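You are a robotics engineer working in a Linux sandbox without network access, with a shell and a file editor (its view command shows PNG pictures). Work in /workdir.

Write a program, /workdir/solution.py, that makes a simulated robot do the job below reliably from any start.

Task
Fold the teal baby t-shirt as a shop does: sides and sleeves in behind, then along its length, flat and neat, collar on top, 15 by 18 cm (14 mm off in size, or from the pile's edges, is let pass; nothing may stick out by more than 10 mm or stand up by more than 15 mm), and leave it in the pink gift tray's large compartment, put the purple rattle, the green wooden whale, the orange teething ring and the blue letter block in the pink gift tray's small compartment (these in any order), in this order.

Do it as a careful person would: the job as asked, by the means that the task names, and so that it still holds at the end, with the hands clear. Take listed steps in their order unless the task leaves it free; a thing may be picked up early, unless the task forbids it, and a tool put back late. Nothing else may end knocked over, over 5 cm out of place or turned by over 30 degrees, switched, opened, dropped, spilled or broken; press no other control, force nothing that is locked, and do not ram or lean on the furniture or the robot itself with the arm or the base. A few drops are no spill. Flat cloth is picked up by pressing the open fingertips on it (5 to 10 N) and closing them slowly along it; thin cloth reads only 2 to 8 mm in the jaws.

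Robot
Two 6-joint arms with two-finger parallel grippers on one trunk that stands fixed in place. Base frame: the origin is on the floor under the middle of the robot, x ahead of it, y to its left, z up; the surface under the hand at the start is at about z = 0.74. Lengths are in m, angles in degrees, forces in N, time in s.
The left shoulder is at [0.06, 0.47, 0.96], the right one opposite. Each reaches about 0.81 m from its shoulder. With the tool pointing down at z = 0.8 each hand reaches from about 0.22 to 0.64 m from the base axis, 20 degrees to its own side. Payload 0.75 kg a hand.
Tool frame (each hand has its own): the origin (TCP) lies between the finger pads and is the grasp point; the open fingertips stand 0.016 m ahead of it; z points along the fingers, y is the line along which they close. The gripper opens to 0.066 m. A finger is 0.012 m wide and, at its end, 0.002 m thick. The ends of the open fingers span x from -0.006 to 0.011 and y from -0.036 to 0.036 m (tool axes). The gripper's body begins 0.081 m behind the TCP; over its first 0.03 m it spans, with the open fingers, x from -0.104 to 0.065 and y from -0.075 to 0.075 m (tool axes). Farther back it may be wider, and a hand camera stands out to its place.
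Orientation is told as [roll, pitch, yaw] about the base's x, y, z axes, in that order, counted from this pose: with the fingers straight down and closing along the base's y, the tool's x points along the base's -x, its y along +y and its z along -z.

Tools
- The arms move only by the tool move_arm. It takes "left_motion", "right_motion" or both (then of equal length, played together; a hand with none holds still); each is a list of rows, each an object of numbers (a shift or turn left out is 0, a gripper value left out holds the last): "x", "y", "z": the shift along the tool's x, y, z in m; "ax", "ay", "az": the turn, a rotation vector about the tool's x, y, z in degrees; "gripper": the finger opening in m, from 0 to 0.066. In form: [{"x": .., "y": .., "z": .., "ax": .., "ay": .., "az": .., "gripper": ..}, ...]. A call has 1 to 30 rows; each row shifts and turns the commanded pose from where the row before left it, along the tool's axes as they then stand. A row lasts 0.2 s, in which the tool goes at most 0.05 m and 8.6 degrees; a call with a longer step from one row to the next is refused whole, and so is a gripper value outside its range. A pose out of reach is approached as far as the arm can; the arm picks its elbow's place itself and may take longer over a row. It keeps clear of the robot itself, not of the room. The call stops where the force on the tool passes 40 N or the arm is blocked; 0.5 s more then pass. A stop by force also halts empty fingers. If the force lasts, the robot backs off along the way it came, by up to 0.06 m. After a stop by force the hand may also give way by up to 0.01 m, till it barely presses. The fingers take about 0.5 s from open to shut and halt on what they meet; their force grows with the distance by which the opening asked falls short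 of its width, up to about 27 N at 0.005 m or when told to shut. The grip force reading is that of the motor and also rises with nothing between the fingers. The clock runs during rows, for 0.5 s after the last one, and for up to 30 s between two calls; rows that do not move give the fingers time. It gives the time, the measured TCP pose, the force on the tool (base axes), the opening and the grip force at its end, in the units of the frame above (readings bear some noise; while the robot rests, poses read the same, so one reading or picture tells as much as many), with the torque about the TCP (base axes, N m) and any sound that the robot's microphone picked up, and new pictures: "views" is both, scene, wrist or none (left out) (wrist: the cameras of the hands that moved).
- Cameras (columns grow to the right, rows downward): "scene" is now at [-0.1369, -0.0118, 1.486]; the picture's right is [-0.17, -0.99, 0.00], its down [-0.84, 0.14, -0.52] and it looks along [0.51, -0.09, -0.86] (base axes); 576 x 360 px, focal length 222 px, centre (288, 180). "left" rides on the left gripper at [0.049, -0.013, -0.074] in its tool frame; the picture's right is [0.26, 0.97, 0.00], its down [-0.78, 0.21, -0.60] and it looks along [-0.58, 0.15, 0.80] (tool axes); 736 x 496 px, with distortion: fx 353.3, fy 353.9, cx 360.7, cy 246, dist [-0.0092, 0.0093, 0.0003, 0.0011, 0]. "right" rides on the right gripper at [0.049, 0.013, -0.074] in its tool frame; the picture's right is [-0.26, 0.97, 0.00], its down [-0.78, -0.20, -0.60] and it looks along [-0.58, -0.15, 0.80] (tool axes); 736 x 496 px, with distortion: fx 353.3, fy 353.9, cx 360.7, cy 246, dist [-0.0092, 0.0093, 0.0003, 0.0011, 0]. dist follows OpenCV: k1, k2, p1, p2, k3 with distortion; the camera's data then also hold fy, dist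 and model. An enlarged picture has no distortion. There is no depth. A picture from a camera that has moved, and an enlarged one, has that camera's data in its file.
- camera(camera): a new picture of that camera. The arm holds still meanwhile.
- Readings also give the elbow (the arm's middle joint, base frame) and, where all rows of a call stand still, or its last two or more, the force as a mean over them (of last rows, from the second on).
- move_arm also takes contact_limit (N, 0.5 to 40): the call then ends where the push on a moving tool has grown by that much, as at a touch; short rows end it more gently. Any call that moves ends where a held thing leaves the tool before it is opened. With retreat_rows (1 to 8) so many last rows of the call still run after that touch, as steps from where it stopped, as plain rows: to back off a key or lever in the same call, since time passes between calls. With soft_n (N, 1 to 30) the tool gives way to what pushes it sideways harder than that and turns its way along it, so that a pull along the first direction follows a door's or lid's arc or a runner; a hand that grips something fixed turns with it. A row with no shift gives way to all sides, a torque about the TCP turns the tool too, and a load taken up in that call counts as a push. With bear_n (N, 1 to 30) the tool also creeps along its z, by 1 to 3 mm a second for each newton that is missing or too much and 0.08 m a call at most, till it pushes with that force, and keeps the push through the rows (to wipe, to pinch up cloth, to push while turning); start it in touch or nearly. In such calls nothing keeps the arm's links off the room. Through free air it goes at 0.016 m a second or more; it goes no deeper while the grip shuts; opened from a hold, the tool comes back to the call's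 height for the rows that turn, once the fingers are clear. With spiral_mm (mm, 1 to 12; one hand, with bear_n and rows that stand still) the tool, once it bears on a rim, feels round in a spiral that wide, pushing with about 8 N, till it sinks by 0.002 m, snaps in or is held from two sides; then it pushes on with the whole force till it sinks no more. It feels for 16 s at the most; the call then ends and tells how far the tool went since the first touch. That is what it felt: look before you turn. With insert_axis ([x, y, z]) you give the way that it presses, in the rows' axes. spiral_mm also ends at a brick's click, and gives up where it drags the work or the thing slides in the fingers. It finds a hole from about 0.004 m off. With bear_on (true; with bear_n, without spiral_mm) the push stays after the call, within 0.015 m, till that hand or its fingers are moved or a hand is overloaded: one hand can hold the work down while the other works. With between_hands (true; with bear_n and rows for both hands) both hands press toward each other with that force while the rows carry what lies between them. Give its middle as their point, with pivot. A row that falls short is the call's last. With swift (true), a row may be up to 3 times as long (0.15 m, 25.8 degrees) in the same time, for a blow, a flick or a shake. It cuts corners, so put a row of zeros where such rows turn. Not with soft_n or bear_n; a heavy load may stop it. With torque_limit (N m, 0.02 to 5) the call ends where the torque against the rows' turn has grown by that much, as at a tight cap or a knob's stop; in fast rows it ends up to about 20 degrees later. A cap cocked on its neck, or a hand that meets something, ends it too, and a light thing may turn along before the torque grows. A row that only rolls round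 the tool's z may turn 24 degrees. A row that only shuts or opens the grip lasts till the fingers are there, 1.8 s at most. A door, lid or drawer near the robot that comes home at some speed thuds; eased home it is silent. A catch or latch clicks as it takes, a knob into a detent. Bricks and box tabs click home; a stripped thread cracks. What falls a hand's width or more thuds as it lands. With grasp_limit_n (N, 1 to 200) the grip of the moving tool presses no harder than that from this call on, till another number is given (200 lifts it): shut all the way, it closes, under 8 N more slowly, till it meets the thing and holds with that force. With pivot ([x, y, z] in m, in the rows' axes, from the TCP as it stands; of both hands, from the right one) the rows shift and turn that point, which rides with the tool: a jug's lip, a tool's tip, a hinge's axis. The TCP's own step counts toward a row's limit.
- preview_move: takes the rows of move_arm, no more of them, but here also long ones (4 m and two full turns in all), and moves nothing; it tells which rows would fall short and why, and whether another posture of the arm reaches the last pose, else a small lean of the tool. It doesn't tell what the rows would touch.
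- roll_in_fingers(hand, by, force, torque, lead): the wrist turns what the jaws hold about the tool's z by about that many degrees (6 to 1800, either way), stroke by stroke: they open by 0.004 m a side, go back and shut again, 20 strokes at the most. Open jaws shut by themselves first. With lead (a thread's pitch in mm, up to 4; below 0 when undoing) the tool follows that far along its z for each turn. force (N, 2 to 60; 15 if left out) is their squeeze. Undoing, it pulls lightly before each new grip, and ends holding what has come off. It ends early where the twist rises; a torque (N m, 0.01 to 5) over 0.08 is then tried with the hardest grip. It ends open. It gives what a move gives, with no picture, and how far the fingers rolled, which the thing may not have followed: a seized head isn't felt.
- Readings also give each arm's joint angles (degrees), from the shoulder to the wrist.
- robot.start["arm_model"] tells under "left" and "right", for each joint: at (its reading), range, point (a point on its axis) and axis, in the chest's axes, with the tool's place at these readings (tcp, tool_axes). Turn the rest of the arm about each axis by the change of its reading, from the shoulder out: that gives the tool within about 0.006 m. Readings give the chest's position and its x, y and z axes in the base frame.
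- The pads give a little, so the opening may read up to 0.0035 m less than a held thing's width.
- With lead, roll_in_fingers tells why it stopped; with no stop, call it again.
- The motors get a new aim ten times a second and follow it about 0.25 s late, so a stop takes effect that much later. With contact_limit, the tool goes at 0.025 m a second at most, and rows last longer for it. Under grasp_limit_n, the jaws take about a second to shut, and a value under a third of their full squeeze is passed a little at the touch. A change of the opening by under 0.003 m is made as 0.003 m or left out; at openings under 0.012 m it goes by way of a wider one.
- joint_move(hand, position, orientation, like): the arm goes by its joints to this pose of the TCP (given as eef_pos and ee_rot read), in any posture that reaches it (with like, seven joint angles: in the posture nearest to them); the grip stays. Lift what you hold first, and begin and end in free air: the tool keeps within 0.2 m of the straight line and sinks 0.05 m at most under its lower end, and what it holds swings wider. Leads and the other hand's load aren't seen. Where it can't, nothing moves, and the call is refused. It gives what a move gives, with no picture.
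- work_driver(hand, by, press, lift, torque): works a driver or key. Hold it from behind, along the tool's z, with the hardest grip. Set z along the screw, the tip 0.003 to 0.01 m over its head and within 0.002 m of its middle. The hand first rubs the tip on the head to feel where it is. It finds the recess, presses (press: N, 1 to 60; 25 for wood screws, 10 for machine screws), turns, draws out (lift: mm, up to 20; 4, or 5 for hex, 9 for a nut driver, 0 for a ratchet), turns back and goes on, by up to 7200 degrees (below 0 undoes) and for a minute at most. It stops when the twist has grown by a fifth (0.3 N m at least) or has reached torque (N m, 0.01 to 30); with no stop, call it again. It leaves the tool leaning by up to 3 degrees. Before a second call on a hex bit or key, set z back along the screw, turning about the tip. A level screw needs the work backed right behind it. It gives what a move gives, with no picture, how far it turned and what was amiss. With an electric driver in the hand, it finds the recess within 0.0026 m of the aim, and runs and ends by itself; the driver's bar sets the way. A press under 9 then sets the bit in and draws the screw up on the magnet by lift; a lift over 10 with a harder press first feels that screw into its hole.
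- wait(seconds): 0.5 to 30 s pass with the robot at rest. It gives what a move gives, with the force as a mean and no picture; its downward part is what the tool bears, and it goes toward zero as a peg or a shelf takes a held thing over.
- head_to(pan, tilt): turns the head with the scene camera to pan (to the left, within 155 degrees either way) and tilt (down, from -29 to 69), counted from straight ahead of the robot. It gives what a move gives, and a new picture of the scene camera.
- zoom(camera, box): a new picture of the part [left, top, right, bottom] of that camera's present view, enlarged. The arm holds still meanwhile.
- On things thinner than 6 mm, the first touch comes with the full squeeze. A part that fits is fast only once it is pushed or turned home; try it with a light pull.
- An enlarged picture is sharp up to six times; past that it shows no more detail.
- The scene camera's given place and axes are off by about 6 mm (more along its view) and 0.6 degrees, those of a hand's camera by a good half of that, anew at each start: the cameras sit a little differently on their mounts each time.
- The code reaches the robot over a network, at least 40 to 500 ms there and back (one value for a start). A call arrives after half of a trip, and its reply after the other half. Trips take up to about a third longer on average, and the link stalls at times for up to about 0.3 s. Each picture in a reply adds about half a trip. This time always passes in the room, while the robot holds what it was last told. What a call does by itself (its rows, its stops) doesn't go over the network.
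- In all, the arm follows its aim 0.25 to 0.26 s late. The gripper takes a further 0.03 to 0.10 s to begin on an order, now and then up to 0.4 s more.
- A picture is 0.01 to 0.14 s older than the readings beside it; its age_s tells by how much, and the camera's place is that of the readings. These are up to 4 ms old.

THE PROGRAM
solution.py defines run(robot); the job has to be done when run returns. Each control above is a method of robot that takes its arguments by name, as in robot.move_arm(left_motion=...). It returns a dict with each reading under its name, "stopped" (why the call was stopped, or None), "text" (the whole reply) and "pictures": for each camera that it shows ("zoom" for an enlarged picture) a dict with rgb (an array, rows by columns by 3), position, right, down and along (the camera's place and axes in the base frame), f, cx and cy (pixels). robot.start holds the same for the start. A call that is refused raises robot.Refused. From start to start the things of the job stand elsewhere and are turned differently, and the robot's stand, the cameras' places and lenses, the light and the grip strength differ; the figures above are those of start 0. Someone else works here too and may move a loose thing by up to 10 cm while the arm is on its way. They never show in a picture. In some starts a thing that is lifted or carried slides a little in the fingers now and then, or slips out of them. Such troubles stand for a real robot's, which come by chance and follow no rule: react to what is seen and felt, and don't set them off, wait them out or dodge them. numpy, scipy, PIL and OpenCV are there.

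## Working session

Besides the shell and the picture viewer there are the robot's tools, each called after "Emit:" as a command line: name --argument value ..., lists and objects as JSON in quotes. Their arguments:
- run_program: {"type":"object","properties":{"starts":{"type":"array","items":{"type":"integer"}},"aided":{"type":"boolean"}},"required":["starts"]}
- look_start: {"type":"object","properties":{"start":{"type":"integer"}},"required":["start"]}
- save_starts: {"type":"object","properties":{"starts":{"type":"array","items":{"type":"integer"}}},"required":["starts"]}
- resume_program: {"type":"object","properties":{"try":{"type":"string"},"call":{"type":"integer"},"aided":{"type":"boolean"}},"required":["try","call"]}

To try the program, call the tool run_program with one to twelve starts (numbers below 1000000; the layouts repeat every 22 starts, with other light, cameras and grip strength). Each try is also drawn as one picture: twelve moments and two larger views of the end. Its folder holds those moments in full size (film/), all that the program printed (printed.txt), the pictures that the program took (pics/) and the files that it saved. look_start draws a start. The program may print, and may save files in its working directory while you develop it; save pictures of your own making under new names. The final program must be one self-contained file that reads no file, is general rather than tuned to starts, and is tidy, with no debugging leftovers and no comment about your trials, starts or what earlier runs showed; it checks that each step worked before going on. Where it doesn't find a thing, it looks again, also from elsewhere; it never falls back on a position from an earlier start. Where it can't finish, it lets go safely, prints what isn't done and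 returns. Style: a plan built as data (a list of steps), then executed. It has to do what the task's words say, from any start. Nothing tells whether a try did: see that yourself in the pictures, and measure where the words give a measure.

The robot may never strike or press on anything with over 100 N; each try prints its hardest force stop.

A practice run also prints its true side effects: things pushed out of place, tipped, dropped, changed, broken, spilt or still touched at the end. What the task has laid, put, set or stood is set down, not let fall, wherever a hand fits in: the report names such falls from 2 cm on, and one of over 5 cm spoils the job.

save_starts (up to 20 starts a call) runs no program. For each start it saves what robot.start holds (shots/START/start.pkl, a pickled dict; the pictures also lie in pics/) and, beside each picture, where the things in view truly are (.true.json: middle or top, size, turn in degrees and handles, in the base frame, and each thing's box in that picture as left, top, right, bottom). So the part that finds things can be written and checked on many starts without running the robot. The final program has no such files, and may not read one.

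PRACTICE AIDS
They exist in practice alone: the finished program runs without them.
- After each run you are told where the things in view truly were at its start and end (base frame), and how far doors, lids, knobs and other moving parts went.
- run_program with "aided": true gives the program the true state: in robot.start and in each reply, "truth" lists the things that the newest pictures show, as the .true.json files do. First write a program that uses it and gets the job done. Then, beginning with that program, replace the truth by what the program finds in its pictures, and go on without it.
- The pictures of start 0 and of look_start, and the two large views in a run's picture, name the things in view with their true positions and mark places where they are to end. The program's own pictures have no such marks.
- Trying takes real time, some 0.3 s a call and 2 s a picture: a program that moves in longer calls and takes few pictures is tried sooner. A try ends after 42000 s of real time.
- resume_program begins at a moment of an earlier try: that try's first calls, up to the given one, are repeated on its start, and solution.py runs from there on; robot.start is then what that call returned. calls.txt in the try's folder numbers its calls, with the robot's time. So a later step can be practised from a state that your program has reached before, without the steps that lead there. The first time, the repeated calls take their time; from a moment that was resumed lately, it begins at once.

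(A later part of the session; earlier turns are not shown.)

```bash
cd /workdir && cmp solution.py dev/final_044.py && echo same && wc -l solution.py && ls && sed -n 1,140p solution.py
```

```text
same
1532 solution.py
dev
pics
runs
shots
solution.py
start0
tmp
"""Fold a baby t-shirt as a shop does, lay it in the gift tray's large compartment and put four toys in the small one.

The job is the list PLAN at the end of this file. Each of its steps is done, checked in a picture and, if need be,
done again.
"""
import re
from dataclasses import dataclass, field
from itertools import product

import cv2
import numpy as np
from scipy.optimize import least_squares
from scipy.spatial.transform import Rotation

# ---------------------------------------------------------------- geometry

TABLE = 0.74                    # height of the table top
CLOTH = TABLE + 0.004           # height of the flat shirt's edge
UP = np.array([0.0, 0.0, 1.0])
DOWN = np.diag([-1.0, 1.0, -1.0])   # tool axes with the fingers straight down
HANDS = ("left", "right")
SIDE = {"left": 1, "right": -1}
OTHER = {"left": "right", "right": "left"}


class Failure(Exception):
    """A step could not be done."""


def vec(*values):
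    return np.array(values, float)


def turn(rotvec):
    return Rotation.from_rotvec(rotvec).as_matrix()


def rotvec(matrix):
    return Rotation.from_matrix(matrix).as_rotvec()


def orient(heading, tilt=0.0, roll=0.0):
    """Tool axes: fingers down, leaning by tilt toward heading, closing across it."""
    return Rotation.from_euler("ZYX", [heading, -tilt, roll], degrees=True).as_matrix() @ DOWN


def unit(degrees):
    return vec(np.cos(np.radians(degrees)), np.sin(np.radians(degrees)), 0.0)


def bearing(direction):
    return np.degrees(np.arctan2(direction[1], direction[0]))


def wrap(angle, period=360.0):
    return (angle + period / 2) % period - period / 2


class Frame:
    """A place on the table: u runs along the angle, v to its left."""

    def __init__(self, x, y, angle):
        self.origin, self.angle = vec(x, y, TABLE), angle
        self.u, self.v = unit(angle), unit(angle + 90)

    def at(self, u, v, height=0.0):
        return self.origin + u * self.u + v * self.v + height * UP

    def carry(self, points):
        """The base coordinates of points given as rows of u, v and, if they have one, height."""
        return self.origin + points @ np.stack([self.u, self.v, UP])[:points.shape[1]]

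    def local(self, points):
        offset = np.asarray(points)[..., :2] - self.origin[:2]
        return np.stack([offset @ self.u[:2], offset @ self.v[:2]], -1)

    def toward(self, goal, share):
        return Frame(*(self.origin + share * (goal.origin - self.origin))[:2],
                     self.angle + share * wrap(goal.angle - self.angle))

    def near(self, other, distance, angle):
        return np.linalg.norm(self.origin - other.origin) < distance and abs(wrap(self.angle - other.angle)) < angle


def outline_distance(points, polygon):
    """Signed distance of 2D points from a closed polygon."""
    edge = np.roll(polygon, -1, 0) - polygon
    offset = points[:, None] - polygon
    share = np.clip((offset * edge).sum(-1) / (edge * edge).sum(-1), 0, 1)
    offset = offset - share[..., None] * edge
    distance = np.hypot(offset[..., 0], offset[..., 1])
    rows, nearest = np.arange(len(points)), distance.argmin(1)
    edge, offset = edge[nearest], offset[rows, nearest]
    return distance[rows, nearest] * np.sign(edge[:, 0] * offset[:, 1] - edge[:, 1] * offset[:, 0])


# -------------------------------------------------------------- kinematics

UPPER_ARM, FOREARM, HAND = 0.3059, 0.3, 0.216   # HAND: wrist to fingertips
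TIP = 0.016                                     # fingertips ahead of the TCP
TOOL_IN_WRIST = np.array([[0.0, 0, 1], [0, 1, 0], [-1, 0, 0]])
STIFFNESS = vec(60, 265, 227, 14, 40, 14)       # of the joints, N m per radian
BODY = np.array([(0.065, 0, -0.097), (-0.104, 0, -0.097), (0, 0.085, -0.097), (0, -0.085, -0.097)])
ROBOT_FRONT, ROOM_LEFT = 0.177, 0.66            # the gripper's body stays between these


class Arm:
    """One arm. A pose is (middle of the fingertips, tool axes)."""

    def __init__(self, name, reply):
        self.name = name
        self.shoulder = vec(*reply["chest position"]) + vec(*reply["arm_model"][name]["point"][1])
        self.errors = np.zeros(12)          # joint zeros, camera shift, camera turn
        self.command = self.reading(reply)  # as the motors count it
        self.trim = np.zeros(3)             # added to every aim, against friction and sag
        self.aim = self.command
        self.exact = True                   # whether the command is known exactly
        self.shut = False                   # whether the jaws are told to shut

    def follow(self, command, reply, cut_short):
        """Keep track of a move: its last command or, if it was cut short, where the arm has got to."""
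        self.command = self.reading(reply) if cut_short else command
        if cut_short:
            self.trim, self.exact = np.zeros(3), False
        tip, axes = self.true(self.command)
        self.aim = tip - self.trim, axes

    def reading(self, reply):
        axes = Rotation.from_euler("xyz", reply[self.name + "_ee_rot"], degrees=True).as_matrix() @ DOWN
        return vec(*reply[self.name + "_eef_pos"]) + TIP * axes[:, 2], axes

    def joints(self, pose):
        wrist = pose[0] - HAND * pose[1][:, 2] - self.shoulder
        out, span = np.hypot(wrist[0], wrist[1]), np.linalg.norm(wrist)
        azimuth = np.arctan2(wrist[1], wrist[0])
        cosine = (UPPER_ARM ** 2 + span ** 2 - FOREARM ** 2) / (2 * UPPER_ARM * span)
        upper = np.arctan2(wrist[2], out) + np.arccos(np.clip(cosine, -1, 1))
        fore = np.arctan2(wrist[2] - UPPER_ARM * np.sin(upper), out - UPPER_ARM * np.cos(upper))
        base = Rotation.from_euler("ZY", [azimuth, -fore]).as_matrix()
        hand = Rotation.from_matrix(base.T @ pose[1] @ TOOL_IN_WRIST.T).as_euler("XYX")
```

```bash
cd /workdir && python3 dev/judge.py 044; ls runs 2>/dev/null | tail -5; ls | head -50
```

```text
1100 147x174 279_zoom.png; 3015 147x171 304_zoom.png; 6418 149x175 298_zoom.png; 12227 143x179 328_zoom.png; 27166 158x179 353_zoom.png; 88019 148x178 281_zoom.png; 198042 147x170 300_zoom.png; 440021 144x177 293_zoom.png; 682003 149x183 301_zoom.png; 968011 146x171 312_zoom.png; 044_start440021
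044_start6418
044_start682003
044_start88019
044_start968011
dev
pics
runs
shots
solution.py
start0
tmp
```

View /workdir/tmp/a.png

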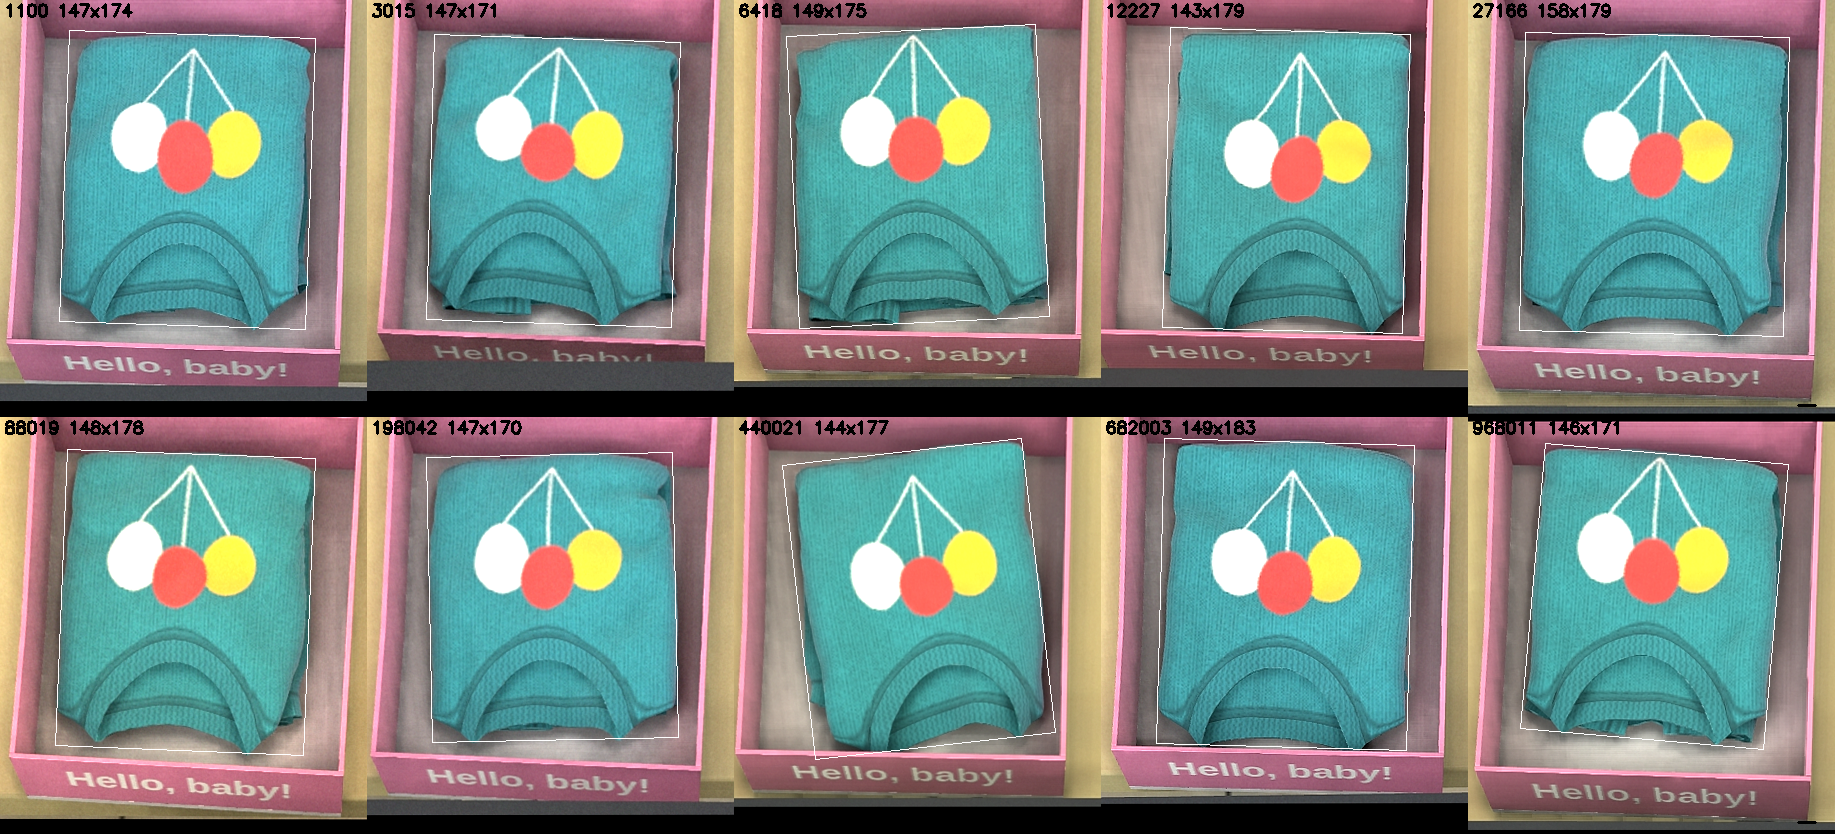

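```bash
cd /workdir && sed -n 140,620p solution.py
```

```text
        hand = Rotation.from_matrix(base.T @ pose[1] @ TOOL_IN_WRIST.T).as_euler("XYX")
        return vec(azimuth, upper, fore - upper, *hand)

    def pose(self, joints):
        azimuth, upper, fore = joints[0], joints[1], joints[1] + joints[2]
        axes = (Rotation.from_euler("ZY", [azimuth, -fore]) * Rotation.from_euler("XYX", joints[3:])).as_matrix()
        axes = axes @ TOOL_IN_WRIST
        out = UPPER_ARM * np.cos(upper) + FOREARM * np.cos(fore)
        height = UPPER_ARM * np.sin(upper) + FOREARM * np.sin(fore)
        return self.shoulder + vec(out * np.cos(azimuth), out * np.sin(azimuth), height) + HAND * axes[:, 2], axes

    def true(self, read):
        return self.pose(self.joints(read) + self.errors[:6])

    def as_read(self, true):
        return self.pose(self.joints(true) - self.errors[:6])

    def pushing(self, pose, force):
        """The aim at which the soft joints keep the fingertips at the pose while they push with the force."""
        joints = self.joints(pose)
        levers = np.array([self.pose(joints + step)[0] - self.pose(joints)[0] for step in 1e-5 * np.eye(6)]) / 1e-5
        return self.pose(joints + levers @ force / STIFFNESS)

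    def reaches(self, pose):
        if np.linalg.norm(pose[0] - HAND * pose[1][:, 2] - self.shoulder) > 0.583:
            return False
        joints = np.degrees(self.joints(pose))
        return joints[1] > 13.5 and abs(joints[5]) < 170

    def has_room(self, pose, margin=0.0):
        tip, axes = self.as_read(pose)
        body = tip + BODY @ axes.T
        return body[:, 0].min() > ROBOT_FRONT + margin and body[:, 1].max() < ROOM_LEFT

    def leaned(self, tip, axes, toward=None, most=48, give=0.0):
        """The pose with the least further lean that is in reach: toward a heading if that will do, else outward.

        Where no lean will do, the tip may fall short by as much as give."""
        outward = bearing(tip - self.shoulder)
        headings = [outward] if toward is None else [toward, outward]
        for short, heading, lean in product(np.arange(0, give + 0.001, 0.003), headings, range(most + 1)):
            pose = tip - short * unit(outward), turn(np.radians(lean) * unit(heading - 90)) @ axes
            if self.reaches(pose):
                return pose
        raise Failure(f"the {self.name} hand does not reach its place")

    def level(self, tip, heading, most=48, give=0.0):
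        """A pose in reach whose fingers close along the table, across the heading."""
        outward = abs(wrap(bearing(tip - self.shoulder) - heading)) < 90
        return self.leaned(tip, orient(heading), heading if outward else heading + 180, most, give)


# ----------------------------------------------------------------- cameras

class View:
    """A picture with its camera's corrected place and axes."""

    def __init__(self, picture, arm=None, reply=None):
        self.rgb, self.arm = picture["rgb"], arm
        self.focal = vec(picture["f"], picture.get("fy", picture["f"]))
        self.centre = vec(picture["cx"], picture["cy"])
        self.dist = np.array(picture.get("dist", np.zeros(5)), float)
        left, _, right = np.linalg.svd(np.stack([picture["right"], picture["down"], picture["along"]], 1))
        self.given = vec(*picture["position"]), left @ right
        if arm:
            read = arm.reading(reply)
            self.joints = arm.joints(read)
            self.given = read[1].T @ (self.given[0] - read[0]), read[1].T @ self.given[1]
        self.place, self.axes = self.given

    def correct(self, errors):
        """Apply a mount's shift and turn, preceded for a hand camera by the joint zeros."""
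        self.place, self.axes = self.given[0] + errors[-6:-3], turn(errors[-3:]) @ self.given[1]
        if self.arm:
            self.tool = self.arm.pose(self.joints + errors[:6])
            self.place, self.axes = self.tool[0] + self.tool[1] @ self.place, self.tool[1] @ self.axes
        return self

    def rays(self, pixels):
        flat = (np.atleast_2d(pixels) + 0.5 - self.centre) / self.focal
        if self.dist.any():
            flat = cv2.undistortPoints(flat[:, None], np.eye(3), self.dist)[:, 0]
        return np.column_stack([flat, np.ones(len(flat))])

    def meet(self, rays, height):
        rays = rays @ self.axes.T
        return self.place + rays * ((height - self.place[2]) / np.minimum(rays[:, 2], -1e-3))[:, None]

    def points(self, pixels, height):
        return self.meet(self.rays(pixels), height)

    def pixels(self, points):
        local = (np.atleast_2d(points) - self.place) @ self.axes
        flat = local[:, :2] / np.maximum(local[:, 2:], 1e-3)
        radius2 = (flat ** 2).sum(1, keepdims=True)
        return flat * (1 + self.dist[0] * radius2 + self.dist[1] * radius2 ** 2) * self.focal + self.centre - 0.5

    def shares(self):
        """Red, green and blue shares of each pixel, and its brightness."""
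        rgb = cv2.GaussianBlur(self.rgb, (0, 0), 0.8).astype(np.float32)
        total = rgb.sum(-1) + 1
        return rgb[..., 0] / total, rgb[..., 1] / total, rgb[..., 2] / total, total


def box(size):
    return np.ones((size, size), np.uint8)


def cloth_mask(view):
    red, green, blue, total = view.shares()
    mask = (green - red > 0.09) & (blue - red > 0.07) & (abs(green - blue) < 0.085) & (total > 80)
    return cv2.morphologyEx(mask.astype(np.uint8), cv2.MORPH_OPEN, box(3))


def table_mask(view):
    red, green, blue, total = view.shares()
    mask = (red - blue > 0.05) & (green - blue > 0.05) & (abs(red - green) < 0.06) & (total > 170)
    return mask.astype(np.uint8)


def cloth_edge(view, ground=None, count=150, cloth=None):
    """Pixels (to a fraction) where the cloth borders on the ground, by default where the shirt does on the table."""
    cloth = cloth_mask(view) if cloth is None else cloth
    ground = table_mask(view) if ground is None else ground
    outlines = [c[:, 0] for c in cv2.findContours(cloth, cv2.RETR_EXTERNAL, cv2.CHAIN_APPROX_NONE)[0]
                if cv2.contourArea(c) > 300]
    if not outlines:
        return np.zeros((0, 2))
    col, row = np.concatenate(outlines).T
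    beside = cv2.dilate(cv2.erode(ground, box(3)), box(11))
    foreign = cv2.dilate(cv2.erode(1 - (cloth | ground), box(5)), box(13))
    keep = (beside[row, col] > 0) & (foreign[row, col] == 0)
    keep &= (col > 4) & (row > 4) & (col < cloth.shape[1] - 5) & (row < cloth.shape[0] - 5)
    stride = max(1, keep.sum() // count)
    col, row = col[keep][::stride], row[keep][::stride]
    if not len(col):
        return np.zeros((0, 2))
    soft = cv2.GaussianBlur(cloth.astype(np.float32), (0, 0), 2)
    normal = -np.stack([cv2.Sobel(soft, -1, 1, 0)[row, col], cv2.Sobel(soft, -1, 0, 1)[row, col]], -1)
    normal /= np.linalg.norm(normal, axis=1, keepdims=True) + 1e-9
    pixels, steps = np.column_stack([col, row]), np.arange(-3, 4.01, 0.25)
    across = (pixels[:, None] + steps[:, None] * normal[:, None]).astype(np.float32)
    red = cv2.GaussianBlur(view.rgb[..., 0].astype(np.float32), (0, 0), 0.8)
    rise = np.maximum(np.diff(cv2.remap(red, across[..., 0], across[..., 1], cv2.INTER_LINEAR), axis=1), 0) ** 2
    return pixels + normal * (rise @ (steps[1:] - 0.125) / (rise.sum(1) + 1e-9))[:, None]


# The flat shirt's outline: u from the hem to the collar, v to the side.
HALF_SHIRT = np.array([(0.0, 0.1356), (0.2055, 0.1358), (0.1911, 0.1729), (0.2666, 0.2208), (0.2955, 0.1717),
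                       (0.3151, 0.1331), (0.3475, 0.0593), (0.3585, 0.0462), (0.3474, 0.0243)])
SHIRT = np.concatenate([HALF_SHIRT, [(0.3442, 0.0)], HALF_SHIRT[::-1] * [1, -1]])
SHIRT_MIDDLE = 0.183


def fit_outline(points, polygon, guess, within=0.004):
    """The frame in which the polygon fits the points, and the share of points that lie on it."""
    state = vec(*guess.origin[:2], guess.angle)
    for scale in (0.01, within / 4):
        fit = least_squares(lambda s: outline_distance(Frame(*s).local(points), polygon) / scale, state,
                            x_scale=[0.01, 0.01, 3], loss="cauchy", max_nfev=30)
        state = fit.x
    return Frame(*state), np.mean(abs(fit.fun) < 4)


def fingertip_corners(views):
    """The outer corner of each open fingertip: (point in tool axes, pixel) pairs."""
    brightest = np.max([cv2.GaussianBlur(view.rgb, (0, 0), 0.7).max(-1) for view in views], 0).astype(np.float32)
    view, found = views[0], []
    for side in (1, -1):
        corner = vec(0.008, 0.033 * side, 0)
        col, row = np.round(view.pixels(view.tool[0] + view.tool[1] @ corner)[0]).astype(int)
        patch = cv2.resize(brightest[row - 40:row + 40, col - 40:col + 40], None, fx=4, fy=4)
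        dark = patch < (np.percentile(patch, 4) + np.percentile(patch, 50)) / 2
        count, labels, stats, _ = cv2.connectedComponentsWithStats(dark.astype(np.uint8))
        if count > 1:
            rows, cols = np.nonzero(labels == 1 + stats[1:, 4].argmax())
            score = -rows - cols * side * (0.15 if side == SIDE[view.arm.name] else 1.0)
            best = score > score.max() - 2
            found.append((corner, (vec(cols[best].mean(), rows[best].mean()) + 0.5) / 4 - 40.5 + (col, row)))
    return found


# ------------------------------------------------------------------- robot

OPEN = 0.066


def motion_row(before, after):
    """The row of move_arm that leads from a pose to (tip, axes, opening or None)."""
    shift = before[1].T @ (after[0] - TIP * after[1][:, 2] - before[0] + TIP * before[1][:, 2])
    spin = np.degrees(rotvec(before[1].T @ after[1]))
    row = {key: round(float(value), 6) for key, value in zip(("x", "y", "z", "ax", "ay", "az"), (*shift, *spin))}
    return row if after[2] is None else {**row, "gripper": float(after[2])}


class Rig:
    """The robot, moved and read in true base coordinates."""

    def __init__(self, robot):
        self.robot, self.reply = robot, robot.start
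        self.arms = {hand: Arm(hand, robot.start) for hand in HANDS}
        self.scene_errors = np.zeros(6)
        self.scene = View(robot.start["pictures"]["scene"])
        self.trail = []     # the way that the hands have come since the jaws last moved

    def where(self, hand):
        return self.arms[hand].true(self.arms[hand].reading(self.reply))

    def force(self, hand):
        return vec(*self.reply.get(hand + "_mean force", self.reply[hand + "_contact_force"]))

    def opening(self, hand):
        return self.reply[hand + "_opening"]

    def holds(self, hand):
        return self.arms[hand].shut and self.opening(hand) > 0.0002

    def play(self, paths, may_stop=False, **options):
        """Run {hand: [(tip, axes, opening or None), ...]}, a row each. Returns why it stopped, if it may."""
        arms = {hand: self.arms[hand] for hand in paths}
        way = [{hand: pose[:2] for hand, pose in zip(paths, row)} for row in zip(*paths.values())]
        for hand, path in paths.items():
            if path[-1][2] is not None:
                arms[hand].shut, self.trail, way = path[-1][2] == 0, [], way[-1:]
        goals = [{hand: (*arms[hand].as_read((tip + arms[hand].trim, axes)), opening)
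                  for hand, (tip, axes, opening) in zip(paths, row)} for row in zip(*paths.values())]
        shortfalls = 0
        while goals:
            rows = [{hand: arm.command for hand, arm in arms.items()}]
            for goal in goals:
                parts = self.line(rows[-1], goal, 0.046, 8.4)
                rows += [{hand: (*pose[:2], goal[hand][2]) for hand, pose in zip(parts, row)}
                         for row in zip(*parts.values())]
            self.reply = self.robot.move_arm(**options, **{
                hand + "_motion": [motion_row(before[hand], after[hand]) for before, after in zip(rows, rows[1:31])]
                for hand in arms})
            short = dict(re.findall(r"(left|right) hand out of reach\D*(\d+)", self.reply["text"]))
            played = min(30, len(rows) - 1, *map(int, short.values()))
            for hand, arm in arms.items():
                arm.follow(rows[played][hand][:2], self.reply, self.reply["stopped"] or hand in short)
            if self.reply["stopped"]:
                if may_stop:
                    return self.reply["stopped"]
                raise Failure(self.reply["stopped"].split(";")[0])
            goals, shortfalls = rows[played + 1:], shortfalls + bool(short)
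            if shortfalls > 3:
                raise Failure(f"the {' and '.join(short)} hand does not reach its place")
        self.trail += way
        return None

    def can_reach(self, hand, pose):
        """Whether the robot itself finds the pose in reach and clear of its body, with a little to spare."""
        arm = self.arms[hand]
        row = motion_row(arm.command, (*arm.as_read((pose[0] - (0.004, 0, 0), pose[1])), None))
        return "short" not in self.robot.preview_move(**{hand + "_motion": [row]})["text"]

    def synchronise(self, hand):
        """After a move that ended early, give the arm its command afresh as an absolute pose."""
        arm = self.arms[hand]
        if not arm.exact:
            tip, axes = arm.command
            self.reply = self.robot.joint_move(
                hand=hand, position=(tip - TIP * axes[:, 2]).tolist(), like=self.reply[hand + "_joint angles"],
                orientation=Rotation.from_matrix(axes @ DOWN).as_euler("xyz", degrees=True).tolist())
            arm.exact = not self.reply["stopped"]

    def line(self, starts, goals, step=0.035, spin=7.5, opening=None):
        """Straight paths of equal length from starts to goals."""
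        spins = {hand: rotvec(starts[hand][1].T @ goals[hand][1]) for hand in goals}
        rows = int(np.ceil(max(max(np.linalg.norm(goals[hand][0] - starts[hand][0]) / step,
                                   np.degrees(np.linalg.norm(spins[hand])) / spin, 1) for hand in goals)))
        return {hand: [(starts[hand][0] + (goals[hand][0] - starts[hand][0]) * k / rows,
                        starts[hand][1] @ turn(spins[hand] * k / rows), opening) for k in range(1, rows + 1)]
                for hand in goals}

    def go(self, *stages, step=0.035, spin=7.5, opening=None, rest=0, **options):
        """Move through the stages, each {hand: pose}, in straight lines."""
        at = {hand: self.arms[hand].aim for stage in stages for hand in stage}
        paths = {hand: [] for hand in at}
        for stage in stages:
            for hand, path in self.line(at, {**at, **stage}, step, spin, opening).items():
                paths[hand] += path
            at.update(stage)
        return self.play({hand: path + path[-1:] * rest for hand, path in paths.items()}, **options)

    def shifted(self, hands, shift):
        return {hand: (self.arms[hand].aim[0] + shift, self.arms[hand].aim[1]) for hand in hands}

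    def jaws(self, hands, openings, **options):
        return self.play({hand: [(*self.arms[hand].aim, opening) for opening in openings] for hand in hands},
                         **options)

    def untrim(self, hands):
        for hand in hands:
            self.arms[hand].trim = np.zeros(3)

    def settle(self, hands, within=0.0015, weights=(1, 1, 1), tries=3):
        """Trim the commands until the fingertips stand at their aims."""
        for _ in range(tries):
            misses = {hand: (self.arms[hand].aim[0] - self.where(hand)[0]) * weights for hand in hands}
            misses = {hand: miss for hand, miss in misses.items() if np.linalg.norm(miss) > within}
            if not misses:
                return
            for hand, miss in misses.items():
                self.arms[hand].trim = np.clip(self.arms[hand].trim + miss, -0.015, 0.015)
            self.jaws(misses, [None])

    def turn_head(self, pan, tilt):
        self.reply = self.robot.head_to(pan=pan, tilt=tilt)
        self.scene = View(self.reply["pictures"]["scene"]).correct(self.scene_errors)

    def look(self, point, width):
        """An enlarged scene picture that spans about this width at the point."""
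        rows, cols = self.scene.rgb.shape[:2]
        half = width / 2 * self.scene.focal[0] / ((point - self.scene.place) @ self.scene.axes[:, 2])
        half = np.clip(half, cols / 12, cols / 2) * vec(1, rows / cols)
        middle = np.clip(self.scene.pixels(point)[0], half, vec(cols, rows) - half)
        reply = self.robot.zoom(camera="scene", box=[int(round(v)) for v in (*(middle - half), *(middle + half))])
        return View(reply["pictures"]["zoom"]).correct(self.scene_errors)

    def look_with(self, hand):
        picture = self.robot.camera(camera=hand)["pictures"][hand]
        return View(picture, self.arms[hand], self.reply).correct(self.arms[hand].errors)

    def calibrate(self, scene_views, hand_views, shirt):
        """Find the arms' and cameras' errors that make all views agree on the flat shirt."""
        views = scene_views + hand_views["left"] + hand_views["right"]
        rays = [view.rays(pixels) if len(pixels) else np.zeros((0, 3))
                for view in views for pixels in [cloth_edge(view, count=70)]]
        corners = {hand: fingertip_corners(hand_views[hand]) for hand in HANDS}
        arm_spread = vec(0.012, 0.006, 0.008, 0.04, 0.025, 0.04, *[0.002] * 3, *[0.005] * 3)
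        spread = np.concatenate([[0.004] * 3, [0.007] * 3, arm_spread, arm_spread])
        parts = {None: slice(3, 9), self.arms["left"]: slice(9, 21), self.arms["right"]: slice(21, 33)}

        def misfit(state, scale):
            frame, terms = Frame(*state[:3]), [state[3:] / spread]
            for view, ray in zip(views, rays):
                view.correct(state[parts[view.arm]])
                error = outline_distance(frame.local(view.meet(ray, CLOTH)), SHIRT) / scale
                terms.append(0.4 * np.sign(error) * np.sqrt(np.log1p(error ** 2)))
            for hand in HANDS:
                view = hand_views[hand][0]
                for corner, pixel in corners[hand]:
                    error = (view.pixels(view.tool[0] + view.tool[1] @ corner)[0] - pixel) / 8000 / scale
                    terms.append(3 * np.arctan(error / 3))
            return np.concatenate(terms)

        state = np.concatenate([shirt.origin[:2], [shirt.angle], np.zeros(30)])
        for scale in (0.015, 0.004, 0.0012):
            state = least_squares(misfit, state, args=(scale,), x_scale=[0.01, 0.01, 1, *spread], max_nfev=8).x
        misfit(state, scale)
        shirt = Frame(*state[:3])
        agreement = [np.mean(abs(outline_distance(shirt.local(view.meet(ray, CLOTH)), SHIRT)) < 0.004)
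                     for view, ray in zip(views, rays) if len(ray)]
        self.scene_errors = state[parts[None]]
        self.scene.correct(self.scene_errors)
        for arm in self.arms.values():
            arm.errors, arm.trim = state[parts[arm]], np.zeros(3)
            arm.aim = arm.true(arm.command)
        return agreement


# ------------------------------------------------------- the tray and toys

def prism(outline, top, bottom=0.0):
    return np.array([(u, v, z) for u, v in outline for z in (bottom, top)])


def rectangle(near, far, half_width):
    return np.array([(near, -half_width), (far, -half_width), (far, half_width), (near, half_width)])


def balls(centres, radius):
    """Points on balls that rest on the ground."""
    sphere = [np.cos(rise) * unit(around) + np.sin(rise) * UP
              for around in range(0, 360, 30) for rise in np.radians([-60, -30, 0, 30, 60])]
    return np.concatenate([vec(u, v, radius) + radius * np.array(sphere) for u, v in centres])


@dataclass(eq=False)
class Thing:
    """A rigid thing. Its frame has the origin under the place to grip and u along its length."""
    name: str
    hues: tuple         # OpenCV hue: middle and half range
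    saturation: tuple   # the least, for its colour and for pale parts
    shapes: list        # its corner points, for each way that it can lie
    period: float       # it can be gripped again after this turn
    width: float = 0    # between the jaws
    grip: float = 0     # height of the fingertips
    place: tuple = ()   # in the tray's frame


RIM, FLOOR = 0.05, 0.004
TRAY_OUTLINE = rectangle(-0.11, 0.226, 0.095)       # the origin is the middle of the large compartment
LARGE, SMALL = rectangle(-0.107, 0.107, 0.092), rectangle(0.109, 0.223, 0.092)
WHALE = np.array([(0.023, 0.004), (0.018, 0.012), (0.009, 0.016), (-0.022, 0.016), (-0.032, 0.008), (-0.04, -0.013),
                  (-0.03, -0.016), (0.003, -0.016), (0.015, -0.012), (0.022, -0.005)])
TRAY = Thing("pink gift tray", (174, 12), (62, 62), [prism(TRAY_OUTLINE, RIM + FLOOR, FLOOR)], 180)
TOYS = [
    Thing("purple rattle", (139, 14), (80, 80), [balls([(-0.033, 0), (0.033, 0)], 0.0168)],
          period=180, width=0.015, grip=0.005, place=(0.166, -0.06)),
    Thing("green wooden whale", (61, 12), (105, 105), [prism(WHALE, 0.02), prism(WHALE * (1, -1), 0.02)],
          period=180, width=0.032, grip=0.005, place=(0.166, -0.014)),
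    Thing("orange teething ring", (12, 4), (150, 150), [balls([0.018 * unit(a)[:2] for a in range(0, 360, 30)], 0.008)],
          period=15, width=0.052, grip=0.003, place=(0.143, 0.044)),
    Thing("blue letter block", (109, 8), (80, 30), [prism(rectangle(-0.018, 0.018, 0.018), 0.036)],
          period=90, width=0.036, grip=0.012, place=(0.197, 0.046)),
]


def inside(points, polygon):
    """How far 2D points lie inside a polygon; negative outside."""
    contour = np.asarray(polygon, np.float32)
    return np.array([cv2.pointPolygonTest(contour, (float(u), float(v)), True) for u, v in np.atleast_2d(points)])


def colour_mask(view, thing):
    """Pixels of the thing's colour, with the paler ones of its hue right beside them."""
    hue, saturation, value = cv2.split(cv2.cvtColor(cv2.GaussianBlur(view.rgb, (0, 0), 0.7), cv2.COLOR_RGB2HSV))
    hued = abs(wrap(hue - float(thing.hues[0]), 180)) <= thing.hues[1]
    strong = (hued & (saturation > thing.saturation[0]) & (value > 55)).astype(np.uint8)
    return strong | (cv2.dilate(strong, box(9)) & hued & (saturation > thing.saturation[1]) & (value > 90))


def blob(view, thing):
    """The pixels of the largest patch of the thing's colour on the table, and of the patches close to it."""
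    mask = cv2.morphologyEx(cv2.morphologyEx(colour_mask(view, thing), cv2.MORPH_CLOSE, box(3)), cv2.MORPH_OPEN, box(3))
    count, labels, stats, centres = cv2.connectedComponentsWithStats(mask)
    if count < 2:
        return None
    points = view.points(centres[1:], TABLE + 0.015)
    areas = stats[1:, 4] * ((points - view.place) @ view.axes[:, 2] / view.focal[0]) ** 2
    areas *= (points[:, 1] > -0.56) & (np.hypot(points[:, 0], points[:, 1]) < 1.05) & (stats[1:, 4] > 12)
    if areas.max() < 0.0002:
        return None
    close = np.linalg.norm(points - points[areas.argmax()], axis=1) < np.ptp(thing.shapes[0][:, 0])
    return np.argwhere(np.isin(labels, 1 + np.flatnonzero(close & (areas > 0.05 * areas.max()))))[:, ::-1]


def hull(points):
    return points[cv2.convexHull(points.astype(np.float32), returnPoints=False)[:, 0]].astype(float)


def perimeter(polygon):
    return np.cumsum([0, *np.linalg.norm(np.roll(polygon, -1, 0) - polygon, axis=1)])


def unhidden(view, pixels):
    """Those of the pixels that border neither on the robot nor on the picture's edge."""
    hsv = cv2.cvtColor(cv2.GaussianBlur(view.rgb, (0, 0), 1.2), cv2.COLOR_RGB2HSV)
    robot = cv2.morphologyEx(((hsv[..., 2] < 85) & (hsv[..., 1] < 75)).astype(np.uint8), cv2.MORPH_OPEN, box(7))
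    robot[[0, -1]], robot[:, [0, -1]] = 1, 1
    col, row = np.round(pixels).astype(int).T
    return pixels[cv2.dilate(robot, box(9))[row, col] == 0]


def locate(view, thing, floor=0.0):
    """The thing's frame and the share of its silhouette that the picture confirms, or (None, 0)."""
    pixels = blob(view, thing)
    if pixels is None:
        return None, 0
    seen = hull(pixels)
    marks = perimeter(seen)
    outline = unhidden(view, np.column_stack(
        [np.interp(np.linspace(0, marks[-1], 60, False), marks, [*side, side[0]]) for side in seen.T]))
    if len(outline) < 12:
        return None, 0
    middle = view.points(pixels.mean(0), TABLE + floor + thing.shapes[0][:, 2].mean())[0]
    scale = 0.002 * view.focal[0] / ((middle - view.place) @ view.axes[:, 2])

    def silhouette(state, shape):
        return hull(view.pixels(Frame(*state).carry(shape) + floor * UP))

    def fit(shape, angle):
        guess = vec(*(middle - shape[:, 0].mean() * unit(angle))[:2], angle)
        return least_squares(lambda state: outline_distance(outline, silhouette(state, shape)) / scale, guess,
                             x_scale=[0.01, 0.01, 10], loss="soft_l1", max_nfev=15)

    turns = np.arange(0, 360 if len(thing.shapes) > 1 else thing.period, 45)
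    best, shape = min(((fit(shape, angle), shape) for shape in thing.shapes for angle in turns),
                      key=lambda pair: pair[0].cost)
```

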